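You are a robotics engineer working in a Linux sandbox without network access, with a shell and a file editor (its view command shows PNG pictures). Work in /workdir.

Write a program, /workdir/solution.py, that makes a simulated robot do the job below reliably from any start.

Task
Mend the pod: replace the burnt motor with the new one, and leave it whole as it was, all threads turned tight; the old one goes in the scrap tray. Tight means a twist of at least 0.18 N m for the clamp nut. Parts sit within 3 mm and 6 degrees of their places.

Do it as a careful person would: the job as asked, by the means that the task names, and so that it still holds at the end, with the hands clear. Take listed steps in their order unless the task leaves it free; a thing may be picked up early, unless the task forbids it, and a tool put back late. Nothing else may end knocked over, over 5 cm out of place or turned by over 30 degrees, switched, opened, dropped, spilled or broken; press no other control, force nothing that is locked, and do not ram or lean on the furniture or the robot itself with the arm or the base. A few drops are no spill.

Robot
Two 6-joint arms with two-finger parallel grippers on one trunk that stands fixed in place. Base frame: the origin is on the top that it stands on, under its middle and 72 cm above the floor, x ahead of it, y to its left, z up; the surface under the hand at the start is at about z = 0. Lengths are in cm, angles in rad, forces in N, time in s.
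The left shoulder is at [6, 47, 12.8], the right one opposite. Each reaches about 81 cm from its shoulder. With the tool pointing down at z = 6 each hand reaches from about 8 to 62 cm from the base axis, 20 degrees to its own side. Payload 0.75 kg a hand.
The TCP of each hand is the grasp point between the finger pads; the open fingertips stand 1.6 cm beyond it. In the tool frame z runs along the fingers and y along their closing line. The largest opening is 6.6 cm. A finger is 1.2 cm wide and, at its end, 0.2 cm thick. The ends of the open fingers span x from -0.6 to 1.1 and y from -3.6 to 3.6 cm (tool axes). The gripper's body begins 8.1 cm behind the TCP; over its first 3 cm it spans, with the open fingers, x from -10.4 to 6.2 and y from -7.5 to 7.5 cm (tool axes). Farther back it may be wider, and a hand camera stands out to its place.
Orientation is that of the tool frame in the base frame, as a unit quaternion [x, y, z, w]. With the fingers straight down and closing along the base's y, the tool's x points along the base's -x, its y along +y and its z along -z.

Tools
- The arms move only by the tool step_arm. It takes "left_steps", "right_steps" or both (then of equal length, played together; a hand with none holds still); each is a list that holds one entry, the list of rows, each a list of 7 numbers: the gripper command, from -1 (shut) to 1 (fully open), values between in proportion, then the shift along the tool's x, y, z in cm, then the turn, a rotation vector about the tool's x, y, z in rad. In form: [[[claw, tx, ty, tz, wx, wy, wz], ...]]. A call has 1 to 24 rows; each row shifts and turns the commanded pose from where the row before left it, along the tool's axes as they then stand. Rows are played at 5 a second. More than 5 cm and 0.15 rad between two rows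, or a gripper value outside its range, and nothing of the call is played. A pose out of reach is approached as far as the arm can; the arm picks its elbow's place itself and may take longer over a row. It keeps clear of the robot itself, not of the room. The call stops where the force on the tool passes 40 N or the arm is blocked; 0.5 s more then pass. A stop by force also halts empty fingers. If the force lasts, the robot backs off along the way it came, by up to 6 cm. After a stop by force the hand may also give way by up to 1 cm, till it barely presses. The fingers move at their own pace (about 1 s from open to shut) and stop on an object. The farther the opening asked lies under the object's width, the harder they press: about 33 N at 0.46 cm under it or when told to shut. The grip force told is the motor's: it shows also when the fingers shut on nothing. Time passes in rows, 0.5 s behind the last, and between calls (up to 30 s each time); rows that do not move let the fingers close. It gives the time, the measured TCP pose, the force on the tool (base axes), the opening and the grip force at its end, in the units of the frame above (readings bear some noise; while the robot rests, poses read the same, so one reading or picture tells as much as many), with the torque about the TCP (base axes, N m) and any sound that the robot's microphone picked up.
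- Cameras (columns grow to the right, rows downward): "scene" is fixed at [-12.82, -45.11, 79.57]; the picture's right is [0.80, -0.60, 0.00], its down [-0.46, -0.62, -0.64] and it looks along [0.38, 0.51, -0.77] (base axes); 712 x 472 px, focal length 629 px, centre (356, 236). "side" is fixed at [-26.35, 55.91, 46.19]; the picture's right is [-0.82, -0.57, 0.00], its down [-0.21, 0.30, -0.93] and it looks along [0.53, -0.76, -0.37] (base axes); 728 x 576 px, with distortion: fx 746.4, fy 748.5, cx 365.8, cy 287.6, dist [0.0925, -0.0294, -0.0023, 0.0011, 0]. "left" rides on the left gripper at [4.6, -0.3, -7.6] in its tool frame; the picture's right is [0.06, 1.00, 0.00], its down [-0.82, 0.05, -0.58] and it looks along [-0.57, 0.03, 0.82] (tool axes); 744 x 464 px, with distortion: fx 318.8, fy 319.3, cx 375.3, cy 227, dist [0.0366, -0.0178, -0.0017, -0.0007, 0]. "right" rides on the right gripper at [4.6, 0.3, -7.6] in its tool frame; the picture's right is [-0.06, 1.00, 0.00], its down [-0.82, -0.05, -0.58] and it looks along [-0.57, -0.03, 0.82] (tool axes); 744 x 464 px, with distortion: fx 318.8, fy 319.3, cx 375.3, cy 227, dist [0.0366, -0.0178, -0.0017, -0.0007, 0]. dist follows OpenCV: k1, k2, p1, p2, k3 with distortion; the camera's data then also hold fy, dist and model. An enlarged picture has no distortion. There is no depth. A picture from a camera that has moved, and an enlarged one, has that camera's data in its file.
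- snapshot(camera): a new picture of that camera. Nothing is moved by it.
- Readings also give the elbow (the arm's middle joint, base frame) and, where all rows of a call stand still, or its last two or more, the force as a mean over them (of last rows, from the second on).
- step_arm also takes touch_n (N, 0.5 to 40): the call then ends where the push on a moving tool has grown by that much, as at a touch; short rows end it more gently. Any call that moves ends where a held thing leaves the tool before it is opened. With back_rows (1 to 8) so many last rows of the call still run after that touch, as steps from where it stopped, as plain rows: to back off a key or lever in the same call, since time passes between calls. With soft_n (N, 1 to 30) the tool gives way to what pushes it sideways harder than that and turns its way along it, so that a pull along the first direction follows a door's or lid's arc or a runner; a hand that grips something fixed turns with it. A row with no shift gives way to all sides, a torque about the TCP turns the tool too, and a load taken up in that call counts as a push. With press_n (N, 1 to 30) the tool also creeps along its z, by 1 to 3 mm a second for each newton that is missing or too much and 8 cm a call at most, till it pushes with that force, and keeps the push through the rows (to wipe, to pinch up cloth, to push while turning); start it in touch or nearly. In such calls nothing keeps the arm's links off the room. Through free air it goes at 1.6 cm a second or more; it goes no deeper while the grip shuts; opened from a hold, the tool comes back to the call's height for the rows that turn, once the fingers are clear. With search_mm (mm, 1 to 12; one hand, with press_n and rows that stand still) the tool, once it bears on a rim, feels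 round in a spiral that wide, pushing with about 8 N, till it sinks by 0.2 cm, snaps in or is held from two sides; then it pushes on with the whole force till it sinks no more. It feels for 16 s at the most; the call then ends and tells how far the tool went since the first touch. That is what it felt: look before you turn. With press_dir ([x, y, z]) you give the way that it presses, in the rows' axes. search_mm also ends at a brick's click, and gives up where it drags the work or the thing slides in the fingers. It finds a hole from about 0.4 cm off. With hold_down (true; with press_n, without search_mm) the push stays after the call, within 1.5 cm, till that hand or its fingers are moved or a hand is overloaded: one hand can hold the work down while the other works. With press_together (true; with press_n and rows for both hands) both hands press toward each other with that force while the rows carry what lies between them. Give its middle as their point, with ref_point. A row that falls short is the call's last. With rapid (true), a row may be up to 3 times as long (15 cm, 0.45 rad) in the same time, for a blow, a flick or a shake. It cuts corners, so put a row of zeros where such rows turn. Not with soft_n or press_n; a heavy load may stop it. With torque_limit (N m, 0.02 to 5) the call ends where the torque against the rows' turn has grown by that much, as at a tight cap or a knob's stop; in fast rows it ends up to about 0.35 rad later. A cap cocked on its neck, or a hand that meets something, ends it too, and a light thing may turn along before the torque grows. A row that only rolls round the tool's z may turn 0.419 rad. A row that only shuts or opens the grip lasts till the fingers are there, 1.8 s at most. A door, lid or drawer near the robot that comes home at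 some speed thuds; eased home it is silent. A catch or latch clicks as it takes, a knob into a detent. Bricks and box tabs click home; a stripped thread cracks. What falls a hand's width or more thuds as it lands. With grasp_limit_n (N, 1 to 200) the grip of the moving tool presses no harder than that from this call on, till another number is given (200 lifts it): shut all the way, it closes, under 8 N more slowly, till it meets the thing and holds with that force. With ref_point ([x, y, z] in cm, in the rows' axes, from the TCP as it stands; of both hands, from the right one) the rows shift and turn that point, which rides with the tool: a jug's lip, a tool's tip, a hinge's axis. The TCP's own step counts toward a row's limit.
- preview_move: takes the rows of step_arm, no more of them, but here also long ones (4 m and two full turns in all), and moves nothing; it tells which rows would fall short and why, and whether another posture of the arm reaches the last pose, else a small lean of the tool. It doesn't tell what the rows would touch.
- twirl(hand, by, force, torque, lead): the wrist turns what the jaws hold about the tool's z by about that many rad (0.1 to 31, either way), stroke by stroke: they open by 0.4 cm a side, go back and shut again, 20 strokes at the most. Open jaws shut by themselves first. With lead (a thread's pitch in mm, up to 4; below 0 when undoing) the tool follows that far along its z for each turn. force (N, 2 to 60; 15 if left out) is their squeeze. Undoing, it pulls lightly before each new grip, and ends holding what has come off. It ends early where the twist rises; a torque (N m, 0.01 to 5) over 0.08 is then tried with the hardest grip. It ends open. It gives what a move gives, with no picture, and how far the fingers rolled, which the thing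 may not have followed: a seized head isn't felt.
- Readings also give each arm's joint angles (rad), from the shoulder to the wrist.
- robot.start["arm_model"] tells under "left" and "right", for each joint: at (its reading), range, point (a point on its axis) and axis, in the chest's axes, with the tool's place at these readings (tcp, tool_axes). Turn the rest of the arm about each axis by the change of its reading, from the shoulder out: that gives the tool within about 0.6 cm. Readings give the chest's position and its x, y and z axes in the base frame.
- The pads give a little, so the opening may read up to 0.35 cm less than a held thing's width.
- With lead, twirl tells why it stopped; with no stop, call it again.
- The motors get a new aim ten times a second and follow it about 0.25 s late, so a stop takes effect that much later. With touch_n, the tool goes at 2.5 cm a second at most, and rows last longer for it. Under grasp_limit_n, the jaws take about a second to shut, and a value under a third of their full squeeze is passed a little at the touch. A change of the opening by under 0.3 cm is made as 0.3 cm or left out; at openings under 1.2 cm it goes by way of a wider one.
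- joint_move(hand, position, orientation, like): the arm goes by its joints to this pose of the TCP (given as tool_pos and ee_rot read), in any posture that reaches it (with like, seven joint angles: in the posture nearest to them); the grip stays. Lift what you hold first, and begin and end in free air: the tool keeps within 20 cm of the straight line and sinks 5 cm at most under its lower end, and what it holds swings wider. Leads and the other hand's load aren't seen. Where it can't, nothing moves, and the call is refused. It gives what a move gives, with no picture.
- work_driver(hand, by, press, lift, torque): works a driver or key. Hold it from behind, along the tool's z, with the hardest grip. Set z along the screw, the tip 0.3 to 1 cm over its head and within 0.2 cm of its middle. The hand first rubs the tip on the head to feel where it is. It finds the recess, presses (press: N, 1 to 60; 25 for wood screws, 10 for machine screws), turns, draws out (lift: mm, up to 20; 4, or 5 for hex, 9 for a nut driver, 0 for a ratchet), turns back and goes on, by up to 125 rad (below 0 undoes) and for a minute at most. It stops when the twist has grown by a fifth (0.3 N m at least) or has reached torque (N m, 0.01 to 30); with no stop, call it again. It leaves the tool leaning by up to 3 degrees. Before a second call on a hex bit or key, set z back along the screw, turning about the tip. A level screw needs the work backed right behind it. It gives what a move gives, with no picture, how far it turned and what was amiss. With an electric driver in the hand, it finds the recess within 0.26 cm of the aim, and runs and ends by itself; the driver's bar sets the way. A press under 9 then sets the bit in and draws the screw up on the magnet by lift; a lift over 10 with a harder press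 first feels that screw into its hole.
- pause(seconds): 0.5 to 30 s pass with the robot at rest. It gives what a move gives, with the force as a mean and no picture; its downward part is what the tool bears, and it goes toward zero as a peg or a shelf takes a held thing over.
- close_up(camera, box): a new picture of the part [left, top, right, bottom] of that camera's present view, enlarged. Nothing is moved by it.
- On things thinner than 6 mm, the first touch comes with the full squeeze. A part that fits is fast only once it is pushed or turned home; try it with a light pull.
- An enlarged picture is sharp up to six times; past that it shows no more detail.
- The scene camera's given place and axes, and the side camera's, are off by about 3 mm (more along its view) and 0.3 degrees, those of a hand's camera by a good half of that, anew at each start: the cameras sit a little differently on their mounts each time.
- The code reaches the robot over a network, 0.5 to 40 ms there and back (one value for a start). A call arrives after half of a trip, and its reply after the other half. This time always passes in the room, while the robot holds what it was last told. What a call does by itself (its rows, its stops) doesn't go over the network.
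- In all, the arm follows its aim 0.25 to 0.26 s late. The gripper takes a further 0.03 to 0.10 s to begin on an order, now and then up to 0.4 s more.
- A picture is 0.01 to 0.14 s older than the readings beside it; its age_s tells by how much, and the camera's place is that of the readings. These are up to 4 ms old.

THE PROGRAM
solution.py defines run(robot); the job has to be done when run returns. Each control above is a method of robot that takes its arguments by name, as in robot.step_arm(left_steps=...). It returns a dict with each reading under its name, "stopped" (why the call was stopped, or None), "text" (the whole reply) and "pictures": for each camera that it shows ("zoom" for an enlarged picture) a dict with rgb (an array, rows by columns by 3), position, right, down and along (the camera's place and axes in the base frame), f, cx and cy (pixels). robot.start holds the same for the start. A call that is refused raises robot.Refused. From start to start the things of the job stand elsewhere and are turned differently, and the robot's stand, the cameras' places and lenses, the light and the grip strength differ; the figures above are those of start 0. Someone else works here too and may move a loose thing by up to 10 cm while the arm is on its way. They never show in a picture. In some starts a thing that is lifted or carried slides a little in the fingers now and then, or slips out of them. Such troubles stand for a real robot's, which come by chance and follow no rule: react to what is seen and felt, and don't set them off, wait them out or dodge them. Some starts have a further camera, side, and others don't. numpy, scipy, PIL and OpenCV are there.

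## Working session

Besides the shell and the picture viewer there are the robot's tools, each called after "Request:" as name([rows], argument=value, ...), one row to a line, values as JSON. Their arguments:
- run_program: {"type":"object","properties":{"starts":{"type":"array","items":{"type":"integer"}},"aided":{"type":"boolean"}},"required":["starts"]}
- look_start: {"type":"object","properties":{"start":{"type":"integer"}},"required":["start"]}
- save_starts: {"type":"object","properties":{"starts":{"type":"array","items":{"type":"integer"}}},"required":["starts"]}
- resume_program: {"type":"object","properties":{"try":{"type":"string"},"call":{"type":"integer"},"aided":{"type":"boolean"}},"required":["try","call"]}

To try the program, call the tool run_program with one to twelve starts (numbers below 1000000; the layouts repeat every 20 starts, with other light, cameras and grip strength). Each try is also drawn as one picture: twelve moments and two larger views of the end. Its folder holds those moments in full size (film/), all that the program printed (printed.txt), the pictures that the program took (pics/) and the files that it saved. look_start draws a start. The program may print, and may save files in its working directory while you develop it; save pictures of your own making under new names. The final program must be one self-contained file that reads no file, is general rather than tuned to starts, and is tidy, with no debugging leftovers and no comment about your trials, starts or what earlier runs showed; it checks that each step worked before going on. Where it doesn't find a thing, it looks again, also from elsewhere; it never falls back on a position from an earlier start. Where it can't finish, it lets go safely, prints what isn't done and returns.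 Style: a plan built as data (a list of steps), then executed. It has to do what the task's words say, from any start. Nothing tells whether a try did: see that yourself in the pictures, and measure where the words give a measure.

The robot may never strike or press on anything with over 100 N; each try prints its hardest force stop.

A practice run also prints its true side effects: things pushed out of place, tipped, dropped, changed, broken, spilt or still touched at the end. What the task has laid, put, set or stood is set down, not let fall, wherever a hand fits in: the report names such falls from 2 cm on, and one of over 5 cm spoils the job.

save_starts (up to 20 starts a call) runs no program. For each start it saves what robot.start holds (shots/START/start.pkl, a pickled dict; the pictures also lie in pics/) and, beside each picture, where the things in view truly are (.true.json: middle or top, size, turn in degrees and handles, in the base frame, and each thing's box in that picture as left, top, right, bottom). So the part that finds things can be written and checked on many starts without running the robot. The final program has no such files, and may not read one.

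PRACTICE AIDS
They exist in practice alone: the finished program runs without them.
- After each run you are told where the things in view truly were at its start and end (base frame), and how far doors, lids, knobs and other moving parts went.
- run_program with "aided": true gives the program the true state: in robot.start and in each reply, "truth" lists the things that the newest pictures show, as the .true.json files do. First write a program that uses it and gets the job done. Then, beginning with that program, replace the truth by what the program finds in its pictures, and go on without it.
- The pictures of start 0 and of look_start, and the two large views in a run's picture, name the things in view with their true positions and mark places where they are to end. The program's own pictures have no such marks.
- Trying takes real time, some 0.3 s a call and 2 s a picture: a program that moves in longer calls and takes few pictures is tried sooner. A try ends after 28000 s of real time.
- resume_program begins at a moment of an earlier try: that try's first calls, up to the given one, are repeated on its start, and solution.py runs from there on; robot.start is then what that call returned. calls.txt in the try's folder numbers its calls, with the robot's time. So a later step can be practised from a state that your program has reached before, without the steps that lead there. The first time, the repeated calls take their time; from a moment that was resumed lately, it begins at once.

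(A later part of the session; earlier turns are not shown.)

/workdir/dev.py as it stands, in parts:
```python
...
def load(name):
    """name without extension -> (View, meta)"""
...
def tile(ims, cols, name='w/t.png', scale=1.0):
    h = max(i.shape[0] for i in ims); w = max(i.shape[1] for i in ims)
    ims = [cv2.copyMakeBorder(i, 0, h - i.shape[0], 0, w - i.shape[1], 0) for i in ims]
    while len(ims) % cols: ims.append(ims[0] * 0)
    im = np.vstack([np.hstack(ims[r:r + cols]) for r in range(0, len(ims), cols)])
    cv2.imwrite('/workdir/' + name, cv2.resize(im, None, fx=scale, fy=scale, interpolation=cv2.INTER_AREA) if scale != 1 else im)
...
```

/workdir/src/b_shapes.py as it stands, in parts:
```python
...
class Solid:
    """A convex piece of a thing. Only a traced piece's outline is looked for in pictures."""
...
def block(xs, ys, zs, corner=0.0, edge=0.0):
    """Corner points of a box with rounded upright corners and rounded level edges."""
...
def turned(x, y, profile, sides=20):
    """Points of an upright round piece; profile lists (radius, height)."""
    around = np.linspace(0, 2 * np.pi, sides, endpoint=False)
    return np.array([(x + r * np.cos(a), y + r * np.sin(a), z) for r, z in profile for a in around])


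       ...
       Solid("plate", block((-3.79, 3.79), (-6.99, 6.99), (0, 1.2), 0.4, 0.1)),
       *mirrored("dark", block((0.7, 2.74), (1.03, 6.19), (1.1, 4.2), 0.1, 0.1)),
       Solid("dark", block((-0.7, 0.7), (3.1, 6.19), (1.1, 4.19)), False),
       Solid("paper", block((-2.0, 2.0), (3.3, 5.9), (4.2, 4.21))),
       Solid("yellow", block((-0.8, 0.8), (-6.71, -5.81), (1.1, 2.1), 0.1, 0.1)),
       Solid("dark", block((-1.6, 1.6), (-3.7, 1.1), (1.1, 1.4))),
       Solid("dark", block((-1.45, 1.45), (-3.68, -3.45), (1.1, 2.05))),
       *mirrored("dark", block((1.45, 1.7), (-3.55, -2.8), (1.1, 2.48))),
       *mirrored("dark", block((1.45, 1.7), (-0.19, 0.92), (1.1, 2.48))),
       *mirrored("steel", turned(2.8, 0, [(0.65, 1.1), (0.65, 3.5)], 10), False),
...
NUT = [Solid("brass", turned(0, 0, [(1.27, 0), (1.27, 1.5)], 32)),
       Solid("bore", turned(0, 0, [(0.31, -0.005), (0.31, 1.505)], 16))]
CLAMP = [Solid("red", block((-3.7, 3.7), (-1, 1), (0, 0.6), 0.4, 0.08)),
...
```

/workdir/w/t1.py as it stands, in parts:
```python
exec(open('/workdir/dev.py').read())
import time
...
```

```bash
cd /workdir && cat src/c_vision.py src/d_arm.py
```

```text
# ---------------------------------------------------------------- pictures and fitting


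def tones(rgb):
    """Brightness and two hues as logarithms, so that differences don't depend on the light."""
    logs = np.log(np.asarray(rgb, np.float32) + 12)
    red, green, blue = logs[..., 0], logs[..., 1], logs[..., 2]
    return np.stack([0.2 * (red + green + blue), red - green, blue - green], -1)


NAMES = list(COLOURS)
TONES = tones([COLOURS[name] for name in NAMES])
# A shadow gap or a reflection, not a clean edge, lies between these colours.
BLURRED = np.array([[{a, b} in ({"plate", "wood"}, {"brass", "red"}) for a in NAMES] for b in NAMES])


class View:
    """One picture, with its lens and the camera's pose as the robot tells it."""

    def __init__(self, picture):
        self.rgb = cv2.GaussianBlur(picture["rgb"].astype(np.float32), (0, 0), 0.7)
        self.tones = tones(self.rgb)
        self.size = np.array(self.rgb.shape[1::-1])
        self.focal = np.array([picture["f"], picture.get("fy", picture["f"])], float)
        self.centre = np.array([picture["cx"], picture["cy"]], float) - 0.5
        self.dist = np.array(picture.get("dist", np.zeros(5)), float)
        axes = np.column_stack([picture[key] for key in ("right", "down", "along")])
        self.pose = pose(picture["position"], Rotation.from_matrix(axes).as_rotvec())

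    def pixels(self, points):
        """Where points, given in the camera's frame, lie in the picture."""
        plane = points[..., :2] / np.maximum(points[..., 2:], 0.1)
        x, y = plane[..., 0], plane[..., 1]
        k1, k2, p1, p2, k3 = self.dist
        r2 = np.minimum(x * x + y * y, 2.5)
        skew = np.stack([2 * p1 * x * y + p2 * (r2 + 2 * x * x), p1 * (r2 + 2 * y * y) + 2 * p2 * x * y], -1)
        return (plane * (1 + r2 * (k1 + r2 * (k2 + r2 * k3)))[..., None] + skew) * self.focal + self.centre

    def rays(self, pixels):
        """The lines of sight through pixels, in the camera's frame."""
        rays = np.concatenate([(pixels - self.centre) / self.focal, np.ones_like(pixels[..., :1])], -1)
        for _ in range(4):
            rays[..., :2] += (pixels - self.pixels(rays)) / self.focal
        return rays

    def holds(self, pixels, margin=2):
        return np.all((pixels >= margin) & (pixels < self.size - 1 - margin), -1)


def sample(image, pixels):
    pixels = pixels.astype(np.float32)
    return cv2.remap(image, pixels[..., 0], pixels[..., 1], cv2.INTER_LINEAR, borderMode=cv2.BORDER_REPLICATE)


def first_hit(bodies, rays):
    """For each ray, the number of the nearest solid that it meets (-1 for none) and how deep that lies."""
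    depth, which, number = np.full(len(rays), 1e9), np.full(len(rays), -1), 0
    for solids, where in bodies:
        back = inv(where)
        ways = rays @ back[:3, :3].T
        for solid in solids:
            outside = solid.faces[:, :3] @ back[:3, 3] + solid.faces[:, 3]
            slope = ways @ solid.faces[:, :3].T
            reach = -outside / np.where(np.abs(slope) < 1e-9, 1e-9, slope)
            enter = np.where(slope < 0, reach, 0).max(1)
            leave = np.where(slope >= 0, reach, 1e9).min(1)
            nearer = (enter < leave) & (enter < depth)
            depth[nearer], which[nearer] = enter[nearer], number
            number += 1
    return which, depth


class Outline:
    """Points on the visible outline of a thing, each with the change of tone to be expected across it."""

    def __init__(self, view, solids, where, others, spacing=4.0):
        points, normals, owners = [np.zeros((0, 3))], [np.zeros((0, 2))], [np.zeros(0, int)]
        for number, solid in enumerate(solids):
            corners = place(where, solid.points)
            if not solid.traced or corners[:, 2].min() < 1.0:
                continue
            plane = corners[:, :2] / corners[:, 2:] * view.focal
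            ring = cv2.convexHull(plane.astype(np.float32), returnPoints=False)[:, 0]
            ring = np.r_[ring, ring[0]]
            sides = np.diff(plane[ring], axis=0)
            length = np.r_[0, np.cumsum(norm(sides))]
            along = np.arange(spacing / 2, length[-1], spacing)
            side = sides[np.searchsorted(length, along) - 1]
            points.append(np.column_stack([np.interp(along, length, axis) for axis in solid.points[ring].T]))
            normals.append(side[:, ::-1] * (1, -1) / norm(side)[:, None])
            owners.append(np.full(len(along), number))
        points, normals, owners = np.concatenate(points), np.concatenate(normals), np.concatenate(owners)
        keep = view.holds(view.pixels(place(where, points)), 5)
        points, normals, owners = points[keep], normals[keep], owners[keep]

        seen = place(where, points)
        across = np.c_[normals * 2.5 / view.focal, np.zeros(len(points))]
        bodies = [(solids, where)] + list(others)
        colours = np.array([NAMES.index(solid.colour) for group, _ in bodies for solid in group]
                           + [NAMES.index("steel")])
        inner, _ = first_hit(bodies, seen / seen[:, 2:] - across)
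        outer, depth = first_hit(bodies, seen / seen[:, 2:] + across)
        change = TONES[colours[inner]] - TONES[colours[outer]]
        keep = (inner == owners) & (depth > seen[:, 2] - 0.25) & (norm(change) > 0.25)
        keep &= ~BLURRED[colours[inner], colours[outer]]
        self.points, self.normals, self.owners = points[keep], normals[keep], owners[keep]
        self.change = change[keep] / (norm(change[keep]) ** 2)[:, None]

    def contrast(self, view, pixels, width):
        """How much of the expected change is found across each pixel (points by candidates)."""
        across = self.normals[:, None] * width
        found = sample(view.tones, pixels - across) - sample(view.tones, pixels + across)
        share = np.einsum("nkc,nc->nk", found, self.change)
        strange = (norm(found) * norm(self.change)[:, None]) ** 2 - share ** 2
        return share - 0.35 * np.sqrt(np.maximum(strange, 0))

    def edges(self, view, pixels, reach):
        """How far outward of each pixel the matching edge lies, and its contrast."""
        steps = np.arange(-reach, reach + 0.1, 0.5)
        line = pixels[:, None] + self.normals[:, None] * steps[:, None]
        contrast = self.contrast(view, line, 2.0)
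        across = self.normals[:, None] * 0.7
        slope = norm(sample(view.rgb, line - across) - sample(view.rgb, line + across))
        peak = np.zeros_like(slope, bool)
        peak[:, 1:-1] = (slope[:, 1:-1] >= slope[:, :-2]) & (slope[:, 1:-1] > slope[:, 2:])
        merit = np.minimum(contrast, 0.8) * np.exp(-0.5 * (steps / reach) ** 2) * peak
        rows, best = np.arange(len(pixels)), np.clip(merit.argmax(1), 1, len(steps) - 2)
        before, at, after = (slope[rows, best + k] for k in (-1, 0, 1))
        fine = np.clip(0.25 * (after - before) / np.maximum(2 * at - before - after, 1e-6), -0.25, 0.25)
        return steps[best] + fine, contrast[rows, best] * peak[rows, best]


class Fit:
    """A thing's pose in the camera's frame, the share of its outline found, and the pose's uncertainty."""

    def __init__(self, where, share=0.0, count=0, spread=None):
        self.where, self.share, self.count = where, share, count
        self.spread = np.full(6, np.inf) if spread is None else spread


def refine(view, solids, start, prior, slack, others=(), reaches=(12, 8, 5, 3, 3), unit=1.0):
    """Moves a thing's pose from start until its outline lies on the picture's edges.

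    prior is the expected pose, slack how far off that may be along and about the thing's own axes.
    """
    where, result = start, Fit(start)
    for reach in reaches:
        outline = Outline(view, solids, where, others, 4.0 * unit)
        if len(outline.points) < 12:
            return Fit(where)
        pixels = view.pixels(place(where, outline.points))
        offset, contrast = outline.edges(view, pixels, round(reach * unit))
        target = pixels + outline.normals * offset[:, None]

        def misses(trial):
            return np.sum((view.pixels(place(trial, outline.points)) - target) * outline.normals, 1) / unit

        for scale in (reach / 2, reach / 3, reach / 4, reach / 5):
            miss = misses(where)
            slopes = np.column_stack([(misses(where @ pose(k[:3], k[3:])) - miss) / 1e-4 for k in np.eye(6) * 1e-4])
            weight = 0.5 * np.clip(2 * contrast - 0.3, 0, 1) / (1 + (miss / scale) ** 2) ** 2
            normal = slopes.T @ (slopes * weight[:, None]) + np.diag(1 / np.square(slack))
            step = np.linalg.solve(normal, gap(where, prior) / np.square(slack) - slopes.T @ (weight * miss))
            where = where @ pose(step[:3], step[3:])
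        found = (np.abs(misses(where)) < 1.2) & (contrast > 0.25)
        result = Fit(where, found.mean(), int(found.sum()), np.sqrt(np.diag(np.linalg.inv(normal))))
    return result


def search(view, solids, guesses, others=(), reach=40, unit=1.0, keep=3):
    """Slides the outline of each guessed pose over the picture; gives the poses that match best."""
    stride = 3.0 * unit
    steps = np.arange(-reach * unit, reach * unit + 0.1, stride)
    shifts = np.stack(np.meshgrid(steps, steps), -1).reshape(-1, 2)
    found = []
    for guess in guesses:
        outline = Outline(view, solids, guess, others, 7.0 * unit)
        if len(outline.points) < 8:
            continue
        points = place(guess, outline.points)
        pixels = view.pixels(points)[:, None] + shifts
        score = (np.clip(outline.contrast(view, pixels, stride), -0.3, 0.8) * view.holds(pixels)).mean(0)
        middle = np.median(points, axis=0)
        for _ in range(2):
            best = shifts[score.argmax()]
            seen = view.rays(view.pixels(middle) + best)
            swing = np.cross(middle / norm(middle), seen / norm(seen))
            found.append((score.max(), pose(turn=swing) @ guess))
            score = np.where(norm(shifts - best) < 3.5 * stride, -1, score)
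    return [where for _, where in sorted(found, key=lambda entry: -entry[0])[:keep]]


# ---------------------------------------------------------------- the arms

JOINTS = [0, 1, 3, 4, 5, 6]
FULL_OPENING = 6.6
MOUNTS = {"left": pose((4.655, -0.285, -7.605), (-0.4900, -0.4614, 1.4595)),
          "right": pose((4.655, 0.285, -7.605), (-0.4688, -0.4978, 1.5744))}


class Trouble(Exception):
    """A step didn't work as it should."""


class Arm:
    """One arm. Its poses are true ones: the readings, corrected by what its camera has seen."""

    def __init__(self, robot, side):
        self.robot, self.side = robot, side
        model = robot.start["arm_model"][side]
        self.home, self.limits, self.pivots, self.axes = (
            np.array(model[key], float)[JOINTS] for key in ("at", "range", "point", "axis"))
        self.axes /= norm(self.axes)[:, None]
        self.tool = pose(model["tcp"], Rotation.from_matrix(np.transpose(model["tool_axes"])).as_rotvec())
        self.chest = pose(robot.start["chest position"],
                          Rotation.from_matrix(np.transpose(robot.start["chest axes"])).as_rotvec())
        self.shoulder = place(self.chest, self.pivots[1])
        self.mount = MOUNTS[side]
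        self.error = np.zeros(6)
        self.band = np.array([0.002, 0.011, 0.004, 0.004, 0.004, 0.004])
        self.lag = np.zeros(6)
        self.claw = 1.0
        self.note(robot.start)

    def note(self, reply):
        self.reply = reply
        self.read = pose(self.reading("tool_pos"), Rotation.from_quat(self.reading("ee_rot")).as_rotvec())
        self.joints = self.reading("joint angles")[JOINTS]
        self.opening = float(self.reading("grip_width"))
        return reply

    def reading(self, name):
        return np.array(self.reply[f"{self.side}_{name}"], float)

    @property
    def pose(self):
        return self.shifted(self.read, self.error)

    @staticmethod
    def shifted(where, error):
        result = pose(turn=error[3:]) @ where
        result[:3, 3] = where[:3, 3] + error[:3]
        return result

    def correct(self, true_pose):
        self.error = np.r_[true_pose[:3, 3] - self.read[:3, 3], turn_of(true_pose @ inv(self.read))]

    def forward(self, joints):
        """The tool's pose at these joint angles, and how it changes with each."""
        chain, pivots, axes = self.chest, [], []
        for pivot, axis, angle in zip(self.pivots, self.axes, joints - self.home):
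            pivots.append(place(chain, pivot))
            axes.append(chain[:3, :3] @ axis)
            hinge = pose(turn=axis * angle)
            hinge[:3, 3] = pivot - hinge[:3, :3] @ pivot
            chain = chain @ hinge
        tool = chain @ self.tool
        return tool, np.vstack([np.cross(axes, tool[:3, 3] - pivots).T, np.transpose(axes)])

    def solve(self, goal, joints):
        """Joint angles for a pose as read, starting from these; None where it is out of reach."""
        weights = np.array([1, 1, 1, 20, 20, 20])
        for _ in range(60):
            tool, slopes = self.forward(joints)
            miss = np.r_[goal[:3, 3] - tool[:3, 3], turn_of(goal @ inv(tool))] * weights
            if norm(miss) < 1e-3:
                return joints
            slopes = slopes * weights[:, None]
            step = np.linalg.solve(slopes.T @ slopes + 0.3 * np.eye(6), slopes.T @ miss)
            joints = joints + step * min(1.0, 0.4 / np.abs(step[:5]).max())
        return None

    def posture(self, goal, margin=0.05):
        """Joint angles within their limits for a true pose, or None."""
        joints = self.solve(self.shifted(goal, -self.error), self.joints)
        if joints is None:
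            return None
        joints = np.r_[joints[:5], wrap(joints[5])]
        inside = (joints > self.limits[:, 0] + margin) & (joints < self.limits[:, 1] - margin)
        return joints if inside.all() else None

    def play(self, rows, **options):
        for first in range(0, len(rows), 24):
            part = [[self.claw, *map(float, row)] for row in rows[first:first + 24]]
            self.note(self.robot.step_arm(**{f"{self.side}_steps": [part]}, **options))
            if self.reply["stopped"]:
                break
        return self.reply["stopped"]

    def move(self, goal, pace=3.0, **options):
        """Goes straight to a true pose, leading each joint by what its friction holds back."""
        start, tool = self.joints, self.forward(self.joints)[0]
        aim = tool @ inv(self.read) @ self.shifted(goal, -self.error)
        end = self.solve(aim, start)
        if end is None:
            raise Trouble(f"the {self.side} hand can't reach {np.round(goal[:3, 3], 1)}")
        end = np.r_[end[:5], wrap(end[5])]
        count = int(max(norm(gap(tool, aim)[:3]) / pace, np.abs(end - start).sum() / 0.13 * 0.75,
                        abs(end[5] - start[5]) / 0.12)) + 1
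        joints, lag = start, self.lag
        commands = [self.forward(joints + lag)[0]]
        for share in np.arange(1, count + 1) / count:
            between = start + share * (end - start)
            way = self.forward(between)[0]
            way[:3, 3] = tool[:3, 3] + share * (aim[:3, 3] - tool[:3, 3])
            solved = self.solve(way, between)
            before, joints = joints, between if solved is None else solved
            lag = np.where(np.abs(joints - before) > 0.0008 / count, np.sign(joints - before) * self.band, lag)
            if share == 1 / count and count > 1 and pace < 1:
                commands.append(self.forward(before + lag)[0])
            commands.append(self.forward(joints + lag)[0])
        rows = []
        for before, after in zip(commands, commands[1:]):
            pieces = int(max(norm(gap(before, after)[:3]) / 4.8, norm(gap(before, after)[3:]) / 0.148)) + 1
            step = gap(before, after) / pieces
            rows += [np.r_[step[:3] @ pose(turn=step[3:] * k)[:3, :3], step[3:]] for k in range(pieces)]
        stopped = self.play(rows, **options)
        moved = self.joints - start
        self.lag = np.clip(end + lag - self.joints, -self.band, self.band)
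        self.lag = np.where((np.abs(moved) > 0.004) & (moved * lag > 0), lag, self.lag)
        return stopped

    def off(self, goal, point=(0, 0, 1.5)):
        """How far a point of the tool is from where the goal puts it, and the angle between the two poses."""
        return place(self.pose, point) - place(goal, point), norm(gap(self.pose, goal)[3:])

    def nudge(self, step, pace=0.05):
        """Changes the joints' aims a little, and slowly: quick rows shake the arm."""
        row = gap(self.forward(self.joints + self.lag)[0], self.forward(self.joints + self.lag + step)[0])
        count, start = min(int(norm(row[:3]) / pace) + 1, 24), self.joints
        self.play([row / count] * count)
        self.lag = np.clip(self.lag + step - (self.joints - start), -self.band, self.band)
        return self.joints - start

    def settle(self, goal, level=0.05, height=0.08, point=(0, 0, 1.5), tries=16):
        """Brings a point of the tool to within level sideways and height upright of where the goal puts it.

        The last millimetres are left to elbow and wrist, which stick least.
        """
        for _ in range(3):
            shift, angle = self.off(goal, point)
            if norm(shift[:2]) < 0.3 and abs(shift[2]) < 0.4 and angle < 0.022:
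                break
            self.move(goal, 0.15)
        moved = np.zeros(6)
        for _ in range(tries):
            shift, _ = self.off(goal, point)
            roll = gap(self.pose, goal)[5]
            if norm(shift[:2]) < level and abs(shift[2]) < height and abs(roll) < 0.012:
                return True
            tool, slopes = self.forward(self.joints)
            slopes[:3] += np.cross(slopes[3:].T, tool[:3, :3] @ point).T
            step = np.zeros(6)
            if abs(shift[2]) > 0.6 * height:
                step[2] = np.clip(-shift[2] / slopes[2, 2], -0.02, 0.02)
            step[3:5] = np.linalg.solve(slopes[:2, 3:5], -shift[:2] - slopes[:2, 2] * step[2])
            step[5] = roll * np.sign(slopes[3:, 5] @ tool[:3, 2]) * (abs(roll) > 0.006)
            stuck = (np.abs(step) > 0.0012) & (moved * step <= 0)
            moved = self.nudge(0.8 * step + 0.0015 * np.sign(step) * stuck)
        return False

    def roll(self, angle, sink=0.0, pace=0.3, **options):
        """Turns the tool about its own z."""
        count = int(abs(angle) / pace) + 1
        return self.play([np.array([0, 0, sink, 0, 0, angle]) / count] * count, **options)

    def grip(self, opening, force=200):
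        self.claw = float(np.clip(2 * opening / FULL_OPENING - 1, -1, 1))
        self.play([np.zeros(6)] * 2, grasp_limit_n=force)

    def picture(self, box=None):
        if box is None:
            return View(self.robot.snapshot(camera=self.side)["pictures"][self.side])
        return View(self.robot.close_up(camera=self.side, box=box)["pictures"]["zoom"])
```

```bash
cd /workdir && cat mk.sh w/dbg.py w/ex_common.py dev.py; for f in w/e8.py w/e9.py w/e10.py; do echo "=== $f"; cat $f; done
```

```text
#!/bin/bash
cd /workdir; cat src/[a-d]_*.py w/dbg.py w/ex_common.py "$@" > solution.py

# ---- development logging
import pickle as _pickle, time as _time
np.set_printoptions(precision=2, suppress=True, linewidth=200)
class Spy:
    def __init__(self, robot):
        self._r = robot; self.start = robot.start if 'arm_model' in robot.start and 'scene' in robot.start.get('pictures', {}) else self.merged(robot.start); self.Refused = robot.Refused; self.n = 0; self.truth = self.start.get('truth'); self.pic = None
        self.log = open('calls.log', 'w')
    def merged(self, start):
        d = _pickle.load(open('/workdir/shots/%d/start.pkl' % START, 'rb')); d.update({k: v for k, v in start.items() if k != 'pictures'}); return d
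    def __getattr__(self, name):
        f = getattr(self._r, name)
        def call(**kw):
            r = f(**kw); self.n += 1
            short = {k: (v if not k.endswith('_steps') else '%d rows g%.2f sum %s' % (len(v[0]), v[0][-1][0], np.round(np.sum(v[0], 0)[1:], 3))) for k, v in kw.items()}
            side = kw.get('hand') or ('left' if 'left_steps' in kw else 'right')
            line = '%d %s %s' % (self.n, name, short)
            if 'time_s' in r:
                extra = [l for l in r['text'].split('\n') if not l.startswith(('left_', 'right_', 'chest', 'time_s', 'left joints', 'right joints'))]
                line += '\n      t%.1f p%s F%s T%s w%s g%s q%s stop=%s %s' % (r['time_s'], r[side + '_tool_pos'], r[side + '_contact_force'], r[side + '_wrist_torque'], r[side + '_grip_width'], r[side + '_grip_force'], r[side + '_joint angles'], r['stopped'], extra)
                if r['stopped'] or extra: print('  [%d %s] %s %s' % (self.n, name, r['stopped'], extra))
            if r.get('pictures'):
                self.pic = self.n
                for c, p in r['pictures'].items():
                    cv2.imwrite('p%04d.png' % self.n, p['rgb'][:, :, ::-1])
                    _pickle.dump(dict(pic={k: v for k, v in p.items() if k != 'rgb'}, cam=kw.get('camera'), truth=r.get('truth')), open('p%04d.pkl' % self.n, 'wb'))
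            if r.get('truth'): self.truth = r['truth']
            self.log.write(line + '\n'); self.log.flush()
            return r
        return call
    def keep(self, **data):
        name = 'p%04d.pkl' % self.pic
        d = _pickle.load(open(name, 'rb')); d.update(data); _pickle.dump(d, open(name, 'wb'))
    def tell(self, *names):
        print('   truth:', ' | '.join('%s %s yaw %s tilt %s' % (t['name'], t['centre'], t['yaw'], t['tilt']) for t in self.truth or [] if 'centre' in t and any(n in t['name'] for n in names)))

class Ex:
    def __init__(self, robot, side='right'):
        self.robot = robot; self.arm = Arm(robot, side); self.other = Arm(robot, 'left' if side == 'right' else 'right')
        self.pod = flat(*{0: (23.7, -6), 1: (33.7, -6), 6: (28.7, 9), 5: (28.7, 4), 17: (33.7, -1)}[START], 2.0)
        self.on = ['nut', 'clamp', 'burnt motor']; self.held = None
    def calibrate(self):
        a = self.arm; v = a.picture(); prior = inv(a.mount); M = fingers(a.opening)
        w = search(v, M, [prior], reach=21, keep=1)[0]
        w = prior @ pose(place(inv(prior) @ w, (0, 0, 1.5)) - (0, 0, 1.5))
        f = refine(v, M, w, prior, [.2, .2, .2, .002, .002, .002]); a.mount = inv(f.where)
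        print('mount', gap(prior, f.where), f.share)
    def look(self, tag='', wide=False):
        a = self.arm; v = a.picture(); prior = inv(a.pose @ a.mount) @ self.pod
        oth = [(fingers(a.opening), inv(a.mount)), (MAT, prior)] + [(SHAPES[n], prior @ SEATS[n]) for n in self.on]
        if self.held: oth.append((SHAPES[self.held[0]], inv(a.mount) @ self.held[1]))
        st = search(v, POD, [prior @ flat(0, 0, z, t) for t in (-0.07, 0, 0.07) for z in (-0.7, 0, .7)] if wide else [prior], oth, 42 if wide else 15, keep=3 if wide else 1)
        f = max((refine(v, POD, s, prior, [1, 1, 1, .1, .1, .1], oth[:1] + [(MAT, s)] + [(SHAPES[n], s @ SEATS[n]) for n in self.on] + oth[2 + len(self.on):]) for s in st), key=lambda f: f.count, default=Fit(prior))
        if f.share > 0.4 and f.count > 120: a.correct(self.pod @ inv(f.where) @ inv(a.mount))
        self.robot.keep(pod=f.where, mount=a.mount, opening=a.opening, on=list(self.on), held=self.held, tag=tag, joints=a.joints, error=a.error)
        g = gap(self.pod, a.pose); rel = inv(self.pod) @ a.pose
        print('look', self.robot.pic, tag, 'share %.2f n %d' % (f.share, f.count), 'tcp in pod', rel[:3, 3], 'z axis', np.degrees(rel[:2, 2]), 'yaw %.1f' % np.degrees(yaw_of(rel @ DOWN)), 'err', a.error[:3], np.degrees(a.error[3:]), 'w', a.opening, 'sd', f.spread[:3] * 10, np.degrees(f.spread[3:]))
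        return f
    def at(self, x, y, z, yaw):
        return self.pod @ flat(x, y, z, np.radians(yaw)) @ DOWN
    def zoom(self, tag, box=[270, 60, 480, 191]):
        a = self.arm; a.picture(box); self.robot.keep(pod=inv(a.pose @ a.mount) @ self.pod, mount=a.mount, opening=a.opening, on=list(self.on), held=self.held, tag=tag)
        print('zoom', self.robot.pic, tag)
    def ext(self, tag, cam='scene', p=(0, 0, 4), half=45):
        v = View(self.robot.start['pictures'][cam]); c = v.pixels(place(inv(v.pose) @ self.pod, p))
        self.robot.close_up(camera=cam, box=[int(c[0] - half * 1.5), int(c[1] - half), int(c[0] + half * 1.5), int(c[1] + half)]); print('ext', self.robot.pic, cam, tag)
    def goto(self, goal, level=0.05, height=0.08):
        n = self.robot.n; self.arm.move(goal, 3.0 if norm(self.arm.off(goal)[0]) > 3 else 0.15); first = self.arm.off(goal)[0]; ok = self.arm.settle(goal, level, height)
        print('goto', (inv(self.pod) @ goal)[:3, 3], 'first off', first, ok, self.robot.n - n, 'calls', self.arm.off(goal)[0])
    def part(self, name, prior, slack, tag='', zoom=True):
        """prior: world pose"""
        a = self.arm; cam = a.pose @ a.mount; pr = inv(cam) @ prior
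        v0 = View(self.robot.start['pictures'][a.side]); c = v0.pixels(place(pr, (0, 0, 0.8)))
        hw = dict(nut=95).get(name, 170); box = [int(c[0] - hw), int(max(0, c[1] - hw * .62)), int(c[0] + hw), int(max(0, c[1] - hw * .62) + 2 * hw * .62)]
        v = a.picture(box); u = 1.5
        pod = inv(cam) @ self.pod
        oth = [(fingers(a.opening), inv(a.mount)), (MAT, pod), (POD, pod)] + [(SHAPES[n], pod @ SEATS[n]) for n in self.on if n != name]
        f = max((refine(v, SHAPES[name], s, pr, slack, oth, unit=u) for s in search(v, SHAPES[name], [pr], oth, 24, u, 2)), key=lambda f: f.count)
        w = cam @ f.where; rel = inv(self.pod) @ w; h = inv(a.pose @ DOWN) @ w
        self.robot.keep(pod=pod, mount=a.mount, opening=a.opening, on=list(self.on), part=(name, f.where), tag=tag)
        print('part', self.robot.pic, name, tag, 'share %.2f n %d' % (f.share, f.count), 'in pod', rel[:3, 3], 'up', np.degrees(rel[:2, 2]), 'yaw %.1f' % np.degrees(yaw_of(rel)), 'in hand', h[:3, 3], np.degrees(h[:2, 2]), 'sd', f.spread[:3] * 10, np.degrees(f.spread[3:]))
        return w
import glob, pickle, json, os
for _f in sorted(glob.glob('/workdir/src/[abc]_*.py')):
    exec(compile(open(_f).read(), _f, 'exec'))
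np.set_printoptions(precision=3, suppress=True, linewidth=170)
def load(name):
    """name without extension -> (View, meta)"""
    rgb = cv2.imread(name + '.png')[:, :, ::-1].copy()
    if os.path.exists(name + '.pkl'):
        d = pickle.load(open(name + '.pkl', 'rb')); pic = dict(d['pic'])
    else:
        d = {}; pic = json.load(open(name + '.json'))
    pic['rgb'] = rgb
    v = View(pic); v.raw = rgb
    return v, d
def tool_of(r, h):
    return pose(r[h + '_tool_pos'], Rotation.from_quat(r[h + '_ee_rot']).as_rotvec())
def draw(view, bodies, scale=1, img=None, unit=1.0, only=None):
    im = cv2.resize(view.raw[:, :, ::-1], None, fx=scale, fy=scale, interpolation=cv2.INTER_CUBIC) if img is None else img
    for i, (s, w) in enumerate(bodies):
        if only is not None and i not in only: continue
        o = Outline(view, s, w, bodies[:i] + bodies[i + 1:], 4.0 * unit)
        if not len(o.points): continue
        px = view.pixels(place(w, o.points))
        off, c = o.edges(view, px, round(3 * unit))
        for p, ok in zip(px, (np.abs(off) < 1.2 * unit) & (c > 0.25)):
            cv2.circle(im, tuple(np.round(((p + 0.5) * scale - 0.5) * 8).astype(int).tolist()), 8, (0, 255, 0) if ok else (255, 0, 255), -1, cv2.LINE_AA, 3)
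    return im
def tile(ims, cols, name='w/t.png', scale=1.0):
    h = max(i.shape[0] for i in ims); w = max(i.shape[1] for i in ims)
    ims = [cv2.copyMakeBorder(i, 0, h - i.shape[0], 0, w - i.shape[1], 0) for i in ims]
    while len(ims) % cols: ims.append(ims[0] * 0)
    im = np.vstack([np.hstack(ims[r:r + cols]) for r in range(0, len(ims), cols)])
    cv2.imwrite('/workdir/' + name, cv2.resize(im, None, fx=scale, fy=scale, interpolation=cv2.INTER_AREA) if scale != 1 else im)
def wire(view, bodies, scale=1, img=None, col=(0, 255, 255)):
    im = cv2.resize(view.raw[:, :, ::-1], None, fx=scale, fy=scale, interpolation=cv2.INTER_CUBIC) if img is None else img
    for solids, w in bodies:
        for s in solids:
            P = place(w, s.points)
            if P[:, 2].min() < 1: continue
            px = (view.pixels(P) + 0.5) * scale - 0.5
            cv2.polylines(im, [np.round(cv2.convexHull(px.astype(np.float32)) * 8).astype(np.int32)], True, col, 1, cv2.LINE_AA, 3)
    return im
=== w/e8.py
START = 0
def run(robot):
    robot = Spy(robot); t0 = _time.time()
    x = Ex(robot); a = x.arm; a.claw = 2 * 3.6 / 6.6 - 1
    a.error = np.r_[0.04, -0.28, 0, np.radians([0.2, 2.15, 0.2])]
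    a.mount = _pickle.load(open('/workdir/runs/008_start0/p0174.pkl', 'rb'))['mount']; x.on = ['clamp', 'burnt motor']
    a.claw = -1; x.on = ['burnt motor']; x.held = ('clamp', pose((0.39, 0, 2.35)) @ DOWN)
    def say(t): print('   ', t, 'q6 %.2f' % a.joints[5], a.pose[:3, 3] - p0[:3, 3], a.reading('contact_force'), a.reading('wrist_torque'), a.opening)
    x.goto(x.at(9, -8, 3.5, 0), 0.3, 0.4); p0 = a.pose
    print(a.play([[0, 0, 0.1, 0, 0, 0]] * 24, touch_n=4)); say('touch')
    for i in range(3): a.play([np.zeros(6)] * 2); say('rest')
    robot.tell('clamp'); a.grip(3.2); say('opened'); x.held = None; x.look('set'); robot.tell('clamp')
    x.goto(x.at(9, -8, 9.5, 0), 0.3, 0.4); x.look('over clamp')
    x.goto(x.at(0, -1.4, 9, 90), 0.2, 0.3); x.look('over motor'); x.zoom('motor', [240, 0, 510, 168]); x.ext('bare motor', 'side'); x.ext('bare motor', 'scene', half=35)
    a.grip(3.7)
    x.goto(x.at(0, -1.4, 6, 90), 0.1, 0.2); x.look('above motor'); x.zoom('motor', [240, 30, 510, 198])
=== w/e9.py
START = 0
def run(robot):
    robot = Spy(robot); t0 = _time.time()
    x = Ex(robot); a = x.arm; a.claw = 2 * 3.7 / 6.6 - 1
    a.error = np.r_[-0.01, -0.28, 0, np.radians([0.5, 2.05, -0.2])]
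    a.mount = _pickle.load(open('/workdir/runs/008_start0/p0174.pkl', 'rb'))['mount']; x.on = ['burnt motor']
    def say(t): print('   ', t, 'q6 %.2f' % a.joints[5], a.pose[:3, 3] - p0[:3, 3], a.reading('contact_force'), a.reading('wrist_torque'), a.opening)
    x.goto(x.at(0, -1.2, 3.8, 90), 0.08, 0.1); x.look('at'); x.ext('at', 'side')
    p0 = a.pose; a.grip(0, 30); say('gripped')
    for i in range(14):
        a.play([[0, 0, -0.08, 0, 0, 0]] * 4); say('lift')
        if i in (2, 5): x.ext('lifting', 'side'); robot.tell('base', 'burnt')
    x.on = []; x.held = ('burnt motor', inv(p0) @ x.pod @ SEATS['burnt motor'])
    x.look('lifted'); x.ext('lifted', 'side'); robot.tell('base', 'burnt')
    x.goto(x.at(0, -1.2, 9.5, 90), 0.2, 0.3); x.look('high')
    x.goto(x.at(12, 3.5, 9.5, 90), 0.3, 0.4)
    x.goto(x.at(12, 3.5, 3.5, 90), 0.3, 0.4); p0 = a.pose
    a.play([[0, 0, 0.1, 0, 0, 0]] * 24, touch_n=4); say('touch')
    a.grip(3.8); say('opened'); x.held = None; x.look('set'); robot.tell('burnt')
    x.goto(x.at(12, 3.5, 9.5, 90), 0.3, 0.4); x.look('over burnt')
    a.grip(6.6)
    for p in ((0, 0, 8, 90), (0, 1.5, 7.5, 90), (2, -1.5, 8, 0), (0, -2, 9, 45)):
        x.goto(x.at(*p), 0.3, 0.4); x.look('empty'); x.zoom('empty', [240, 10, 510, 178])
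    x.goto(x.at(-3.8, -18.5, 9, 90), 0.3, 0.4); x.ext('empty', 'side'); x.ext('empty', 'scene', half=35)
    for p in ((-3.8, -18.5, 6, 90), (-3.8, -17, 5, 90), (-3.8, -18.5, 6, 135), (-3.8, -18.5, 6, 180), (-4.8, -18.5, 5, 180)):
        x.goto(x.at(*p), 0.3, 0.4); x.look('new'); x.zoom('new', [240, 10, 510, 178])
=== w/e10.py
START = 0
def run(robot):
    robot = Spy(robot); t0 = _time.time()
    x = Ex(robot); a = x.arm; a.claw = 2 * 3.7 / 6.6 - 1
    a.error = np.r_[-0.01, -0.28, 0, np.radians([0.5, 2.05, -0.2])]
    a.mount = _pickle.load(open('/workdir/runs/008_start0/p0174.pkl', 'rb'))['mount']; x.on = ['burnt motor']
    def say(t): print('   ', t, 'q6 %.2f' % a.joints[5], a.pose[:3, 3] - p0[:3, 3], a.reading('contact_force'), a.reading('wrist_torque'), a.opening)
    G = flat(0, -1.35, 0.85) @ pose(turn=(np.radians(10), 0, 0)) @ flat(0, 0, 0, np.pi / 2) @ DOWN @ pose((-0.39, 0, -1.57))
    def hand(x_, y_, z_, yaw=0): return x.pod @ flat(x_, y_, z_, np.radians(yaw)) @ G
    a.grip(3.4)
    x.goto(hand(0, -0.6, 3.2), 0.08, 0.15); x.look('above')
    x.goto(hand(0, -0.6, 1.4), 0.08, 0.1); p0 = a.pose; say('at'); x.look('at'); x.ext('at', 'side')
    p0 = a.pose; a.grip(0, 30); say('gripped')
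    for i in range(4):
        a.play([[-0.014, 0, -0.08, 0, 0, 0]] * 8); say('lift')
    x.on = []; x.held = ('burnt motor', inv(p0) @ x.pod @ SEATS['burnt motor'])
    x.goto(hand(0, -0.6, 4.0), 0.15, 0.2)
    x.look('lifted'); x.zoom('held', [240, 60, 510, 228]); x.ext('lifted', 'side'); robot.tell('base', 'burnt')
    x.goto(hand(0, -13, 4.0), 0.3, 0.4)
    x.goto(hand(0, -13, 1.0), 0.3, 0.3); p0 = a.pose
    a.play([[0.017, 0, 0.1, 0, 0, 0]] * 24, touch_n=4); say('touch')
    a.grip(3.8); say('opened'); x.held = None; x.look('set'); robot.tell('burnt')
    x.goto(hand(0, -13, 5), 0.3, 0.4); a.grip(6.6)
    for p in ((0, -12, 7, 90), (1.5, -13, 6, 0), (1, -13, 6, 40), (0, -14, 6, -80)):
        x.goto(x.at(*p), 0.3, 0.4); x.look('burnt'); x.zoom('burnt', [240, 0, 510, 168])
    x.goto(x.at(0, -12, 9, 90), 0.3, 0.4); x.ext('empty', 'side'); x.ext('empty', 'scene', half=35)
    for p in ((0, 0, 8, 90), (2, -1.5, 8, 0), (1, -1, 9, 45), (0, -2.5, 8, -80)):
        x.goto(x.at(*p), 0.3, 0.4); x.look('empty'); x.zoom('empty', [240, 10, 510, 178])
```

```bash
cd /workdir && cat shots/0/pics/*scene*.true.json | python3 -c "
import json,sys
d=json.load(sys.stdin)
print(type(d))
for t in (d if isinstance(d,list) else d.get('things', d)): print(t)
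"; ls shots/0/pics; ls runs runs/013_start0 | head -80; tail -20 runs/013_start0/calls.txt; cat runs/013_start0/printed.txt | tail -40
```

```text
<class 'dict'>
{'name': 'new motor', 'centre': [19.9, -24.5, 3.1], 'size': [6.6, 2.8, 2.2], 'yaw': 0.0, 'tilt': 0, 'foot_top_z': [2.0, 4.2], 'box': [442, 379, 486, 417]}
{'name': 'motor clamp', 'centre': [23.7, -6.0, 6.3], 'size': [2.0, 7.4, 1.4], 'yaw': -90.0, 'tilt': 0, 'foot_top_z': [5.6, 7.0], 'box': [373, 268, 419, 298]}
{'name': 'clamp nut', 'centre': [26.5, -6.0, 6.9], 'size': [2.6, 2.6, 1.5], 'yaw': -90.0, 'tilt': 0, 'foot_top_z': [6.2, 7.7], 'box': [403, 256, 421, 276]}
{'name': 'burnt motor', 'centre': [23.7, -6.6, 4.5], 'size': [6.6, 2.8, 2.2], 'yaw': -90.0, 'tilt': 0, 'foot_top_z': [3.4, 5.6], 'box': [385, 272, 418, 308]}
{'name': 'scrap tray', 'top': [23.2, 13.5, 2.4], 'size': [11.8, 9.8], 'yaw': -90.0}
{'name': 'scrap tray', 'centre': [23.2, 13.5, 3.2], 'size': [12.6, 10.6, 2.4], 'yaw': -90.0, 'tilt': 0, 'foot_top_z': [2.0, 4.4], 'box': [269, 173, 367, 257]}
{'name': 'drive pod base', 'centre': [25.7, -5.9, 5.4], 'size': [14.3, 11.6, 6.7], 'yaw': -90.0, 'tilt': 0, 'foot_top_z': [2.0, 8.7], 'box': [348, 222, 445, 341]}
{'name': 'teal work board', 'centre': [27.7, -6.0, 1.5], 'size': [62.0, 33.0, 3.0], 'yaw': -90.0, 'tilt': 0, 'foot_top_z': [0.0, 3.0], 'box': [220, 132, 609, 472]}
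{'name': 'pod leaflet', 'centre': [54.4, -6.0, 13.3], 'size': [42.0, 19.3, 26.5], 'yaw': -90.0, 'tilt': 0, 'foot_top_z': [0.0, 26.5], 'box': [413, 6, 712, 324]}
000_left.json
000_left.png
000_left.true.json
000_right.json
000_right.png
000_right.true.json
000_scene.json
000_scene.png
000_scene.true.json
000_side.json
000_side.png
000_side.true.json
runs:
002_start0
003_start0
004_start0
005_start0
006_start0
007_start0
008_start0
009_start0
010_start0
011_start0
012_start0
013_start0
014_start0
014_start1

runs/013_start0:
calls.log
calls.txt
film
film.png
p0004.pkl
p0004.png
p0007.pkl
p0007.png
p0008.pkl
p0008.png
p0018.pkl
p0018.png
p0019.pkl
p0019.png
p0020.pkl
p0020.png
p0026.pkl
p0026.png
p0030.pkl
p0030.png
p0031.pkl
p0031.png
p0034.pkl
p0034.png
p0035.pkl
p0035.png
p0037.pkl
p0037.png
p0038.pkl
p0038.png
p0040.pkl
p0040.png
p0041.pkl
p0041.png
p0044.pkl
p0044.png
p0045.pkl
p0045.png
p0047.pkl
p0047.png
p0048.pkl
p0048.png
p0051.pkl
p0051.png
p0052.pkl
p0052.png
p0054.pkl
p0054.png
p0055.pkl
p0055.png
p0058.pkl
p0058.png
p0059.pkl
p0059.png
pics
printed.txt
solution.py
310 424.9 s snapshot
311 424.9 s close_up
312 430.3 s step_arm
313 431.0 s step_arm
314 431.1 s close_up
315 431.2 s close_up
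316 433.1 s step_arm
317 433.1 s snapshot
318 433.3 s close_up
319 437.7 s step_arm
320 439.2 s step_arm
321 439.2 s snapshot
322 439.4 s close_up
323 442.6 s step_arm
324 442.6 s snapshot
325 442.7 s close_up
326 447.3 s step_arm
327 448.7 s step_arm
328 448.7 s snapshot
329 448.8 s close_up
goto [ 0.   -1.84  6.46] first off [-0.05 -0.06  1.32] True 4 calls [ 0.    0.02 -0.1 ]
look 18 lifted share 0.93 n 138 tcp in pod [ 0.02 -1.84  6.35] z axis [-0.33  9.95] yaw 90.1 err [ 0.1  -0.29  0.02] [ 0.74  2.14 -0.39] w 2.69 sd [0.09 0.27 0.18] [0.33 0.48 0.28]
zoom 19 held
ext 20 side lifted
   truth: burnt motor [23.7, -6.6, 7.0] yaw -90.0 tilt 3 | drive pod base [25.6, -5.9, 5.4] yaw -90.0 tilt 0
goto [  0.   -14.24   6.46] first off [-0.07  0.48  0.15] True 2 calls [ 0.12 -0.23 -0.05]
goto [  0.   -14.24   3.46] first off [-0.08  0.16 -0.04] True 1 calls [-0.08  0.16 -0.04]
  [24 step_arm] stopped in row 11 (right hand): the force on the tool changed by as much as was asked; the commanded pose now lies on the row's line, as far along as the tool got ["stopped in row 11 (right hand): the force on the tool changed by as much as was asked; the commanded pose now lies on the row's line, as far along as the tool got"]
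    touch q6 -0.70 [ 0.   -0.03 -0.76] [1.2 2.1 1.1] [ 0.1  -0.13 -0.01] 2.69
    opened q6 -0.70 [-0.07 -0.15 -0.79] [ 1.8  2.  -0.9] [ 0.09 -0.06 -0.03] 3.81
look 26 set share 0.59 n 93 tcp in pod [ -0.14 -14.24   2.63] z axis [-0.57 10.19] yaw 90.1 err [ 0.1  -0.29  0.02] [ 0.74  2.14 -0.39] w 3.81 sd [0.19 1.16 0.38] [0.52 0.45 0.23]
   truth: burnt motor [23.5, -18.8, 3.1] yaw -90.0 tilt 0
goto [  0.   -14.24   7.46] first off [ 0.16 -0.17 -0.16] True 1 calls [ 0.16 -0.17 -0.16]
goto [  0. -12.   7.] first off [-0.06  0.04  0.17] True 1 calls [-0.06  0.04  0.17]
look 30 burnt share 0.73 n 161 tcp in pod [ -0.18 -11.91   7.08] z axis [-0.57  0.08] yaw 90.1 err [-0.02 -0.24 -0.07] [ 0.88  2.51 -0.22] w 6.59 sd [0.16 0.53 0.37] [0.41 0.39 0.19]
zoom 31 burnt
goto [  1.5 -13.    6. ] first off [0.03 0.33 0.26] True 2 calls [-0.01  0.   -0.07]
look 34 burnt share 0.91 n 73 tcp in pod [  1.49 -13.01   5.93] z axis [-0.11  0.3 ] yaw -0.5 err [-0.02 -0.24 -0.07] [ 0.88  2.51 -0.22] w 6.59 sd [2.17 0.39 1.09] [0.7  3.06 1.18]
zoom 35 burnt
goto [  1. -13.   6.] first off [ 0.14 -0.23 -0.16] True 1 calls [ 0.14 -0.23 -0.16]
look 37 burnt share 0.69 n 64 tcp in pod [  1.14 -13.22   5.84] z axis [-0.05 -0.53] yaw 40.0 err [-0.02 -0.24 -0.07] [ 0.88  2.51 -0.22] w 6.59 sd [0.58 0.61 1.33] [1.41 0.78 0.56]
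zoom 38 burnt
goto [  0. -14.   6.] first off [-0.16  0.1  -0.03] True 1 calls [-0.16  0.1  -0.03]
look 40 burnt share 0.00 n 0 tcp in pod [ -0.16 -13.91   5.97] z axis [-0.11  0.37] yaw -79.7 err [-0.02 -0.24 -0.07] [ 0.88  2.51 -0.22] w 6.59 sd [inf inf inf] [inf inf inf]
zoom 41 burnt
goto [  0. -12.   9.] first off [-0.06 -0.28 -0.08] True 2 calls [-0.06 -0.28 -0.08]
ext 44 side empty
ext 45 scene empty
goto [0. 0. 8.] first off [-0.25 -0.06  0.11] True 1 calls [-0.25 -0.06  0.11]
look 47 empty share 0.93 n 275 tcp in pod [-0.17 -0.11  8.16] z axis [-0.4  -0.45] yaw 90.0 err [ 0.06 -0.29 -0.02] [ 0.6   2.59 -0.21] w 6.59 sd [0.07 0.21 0.21] [0.29 0.22 0.15]
zoom 48 empty
goto [ 2.  -1.5  8. ] first off [ 0.35  0.24 -0.4 ] True 2 calls [ 0.04  0.05 -0.25]
look 51 empty share 0.87 n 249 tcp in pod [ 2.08 -1.44  7.8 ] z axis [-0.38 -0.24] yaw 0.2 err [ 0.1  -0.28  0.03] [0.44 2.79 0.  ] w 6.59 sd [0.14 0.07 0.15] [0.17 0.28 0.14]
zoom 52 empty
goto [ 1. -1.  9.] first off [ 0.07 -0.28 -0.08] True 1 calls [ 0.07 -0.28 -0.08]
look 54 empty share 0.84 n 222 tcp in pod [ 1.05 -1.23  8.93] z axis [ 0.19 -0.64] yaw 44.6 err [ 0.08 -0.24  0.04] [ 0.19  2.63 -0.25] w 6.59 sd [0.1  0.15 0.2 ] [0.34 0.22 0.15]
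zoom 55 empty
goto [ 0.  -2.5  8. ] first off [-0.19  0.26  0.31] True 2 calls [ 0.13 -0.13  0.16]
look 58 empty share 0.91 n 219 tcp in pod [ 0.16 -2.69  8.1 ] z axis [ 0.12 -0.27] yaw -80.3 err [ 0.11 -0.29 -0.02] [-0.11  2.74 -0.14] w 6.59 sd [0.08 0.16 0.26] [0.2  0.23 0.13]
zoom 59 empty
```

View /workdir/start0/pics/000_scene.png

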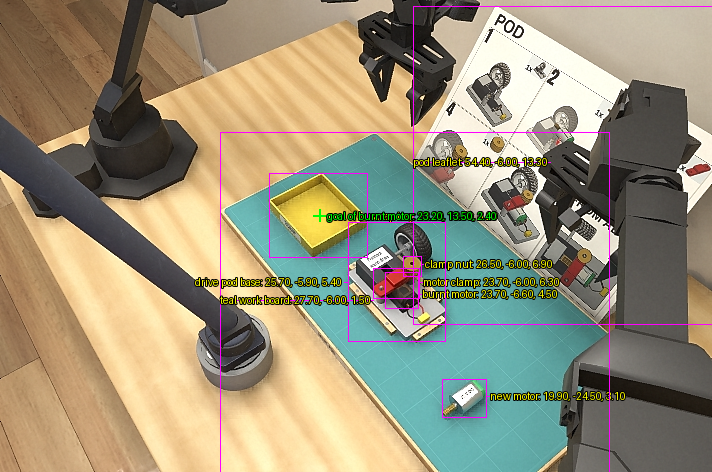

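View /workdir/w/t.png

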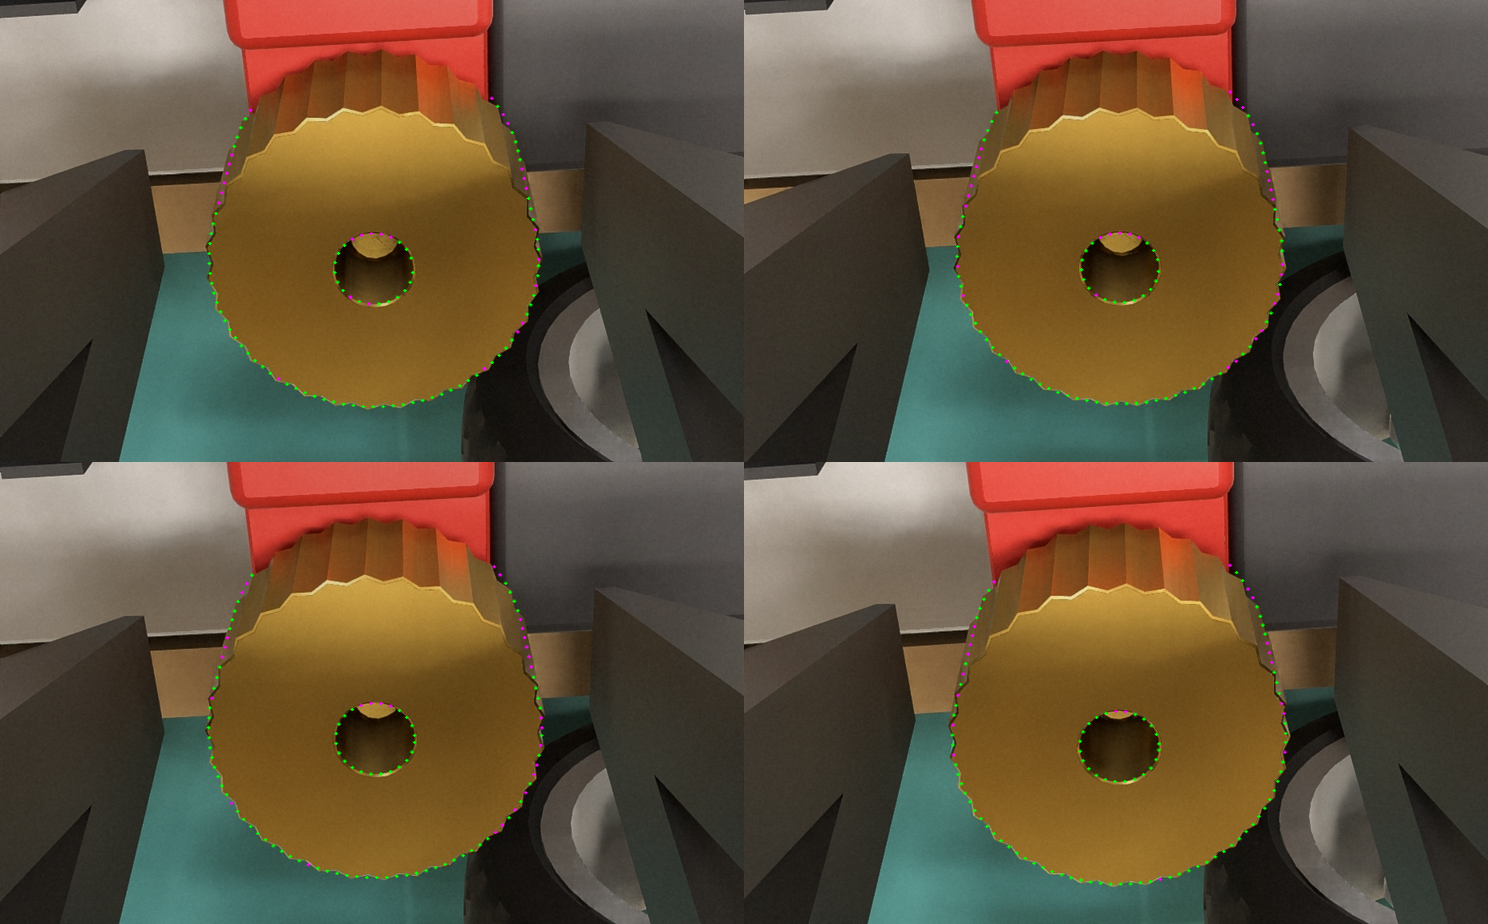

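```bash
cd /workdir && python3 - <<'E'
import re
s=open('src/b_shapes.py').read()
s=s.replace('Solid("bore", turned(0, 0, [(0.31, -0.005), (0.31, 1.505)], 16))]','Solid("bore", turned(0, 0, [(0.303, 1.5), (0.303, 1.505)], 16)),\n       Solid("bore", turned(0, 0, [(0.303, -0.005), (0.303, 0)], 16))]')
s=s.replace('block((0.7, 2.74), (1.03, 6.19)','block((0.746, 2.74), (1.03, 6.19)').replace('block((-0.7, 0.7), (3.1, 6.19)','block((-0.746, 0.746), (3.1, 6.19)')
s=s.replace('block((1.45, 1.7), (-3.55, -2.8), (1.1, 2.48))','block((1.45, 1.69), (-3.585, -2.8), (1.1, 2.16))').replace('block((1.45, 1.7), (-0.19, 0.92), (1.1, 2.48))','block((1.45, 1.69), (-0.19, 0.92), (1.1, 2.16))')
s=s.replace('block((-1.6, 1.6), (-3.7, 1.1), (1.1, 1.4))','block((-1.6, 1.6), (-3.655, 1.1), (1.1, 1.4))').replace('(-3.68, -3.45), (1.1, 2.05)','(-3.655, -3.45), (1.1, 2.05)')
open('src/b_shapes.py','w').write(s)
E
cat > w/c1.py <<'E'
exec(open('/workdir/dev.py').read())
ims=[]
for s in range(20):
    v,_=load('shots/%d/pics/000_scene'%s); ims.append(cv2.putText(v.raw[:,:,::-1].copy(),str(s),(10,40),0,1.3,(0,0,255),3))
tile(ims,4,scale=0.62)
E
python3 w/c1.py; ls runs/013_start0/film
```

```text
00_363s.png
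01_363s.png
02_384s.png
03_384s.png
04_384s.png
05_404s.png
06_404s.png
07_430s.png
08_430s.png
09_430s.png
10_449s.png
11_449s.png
```

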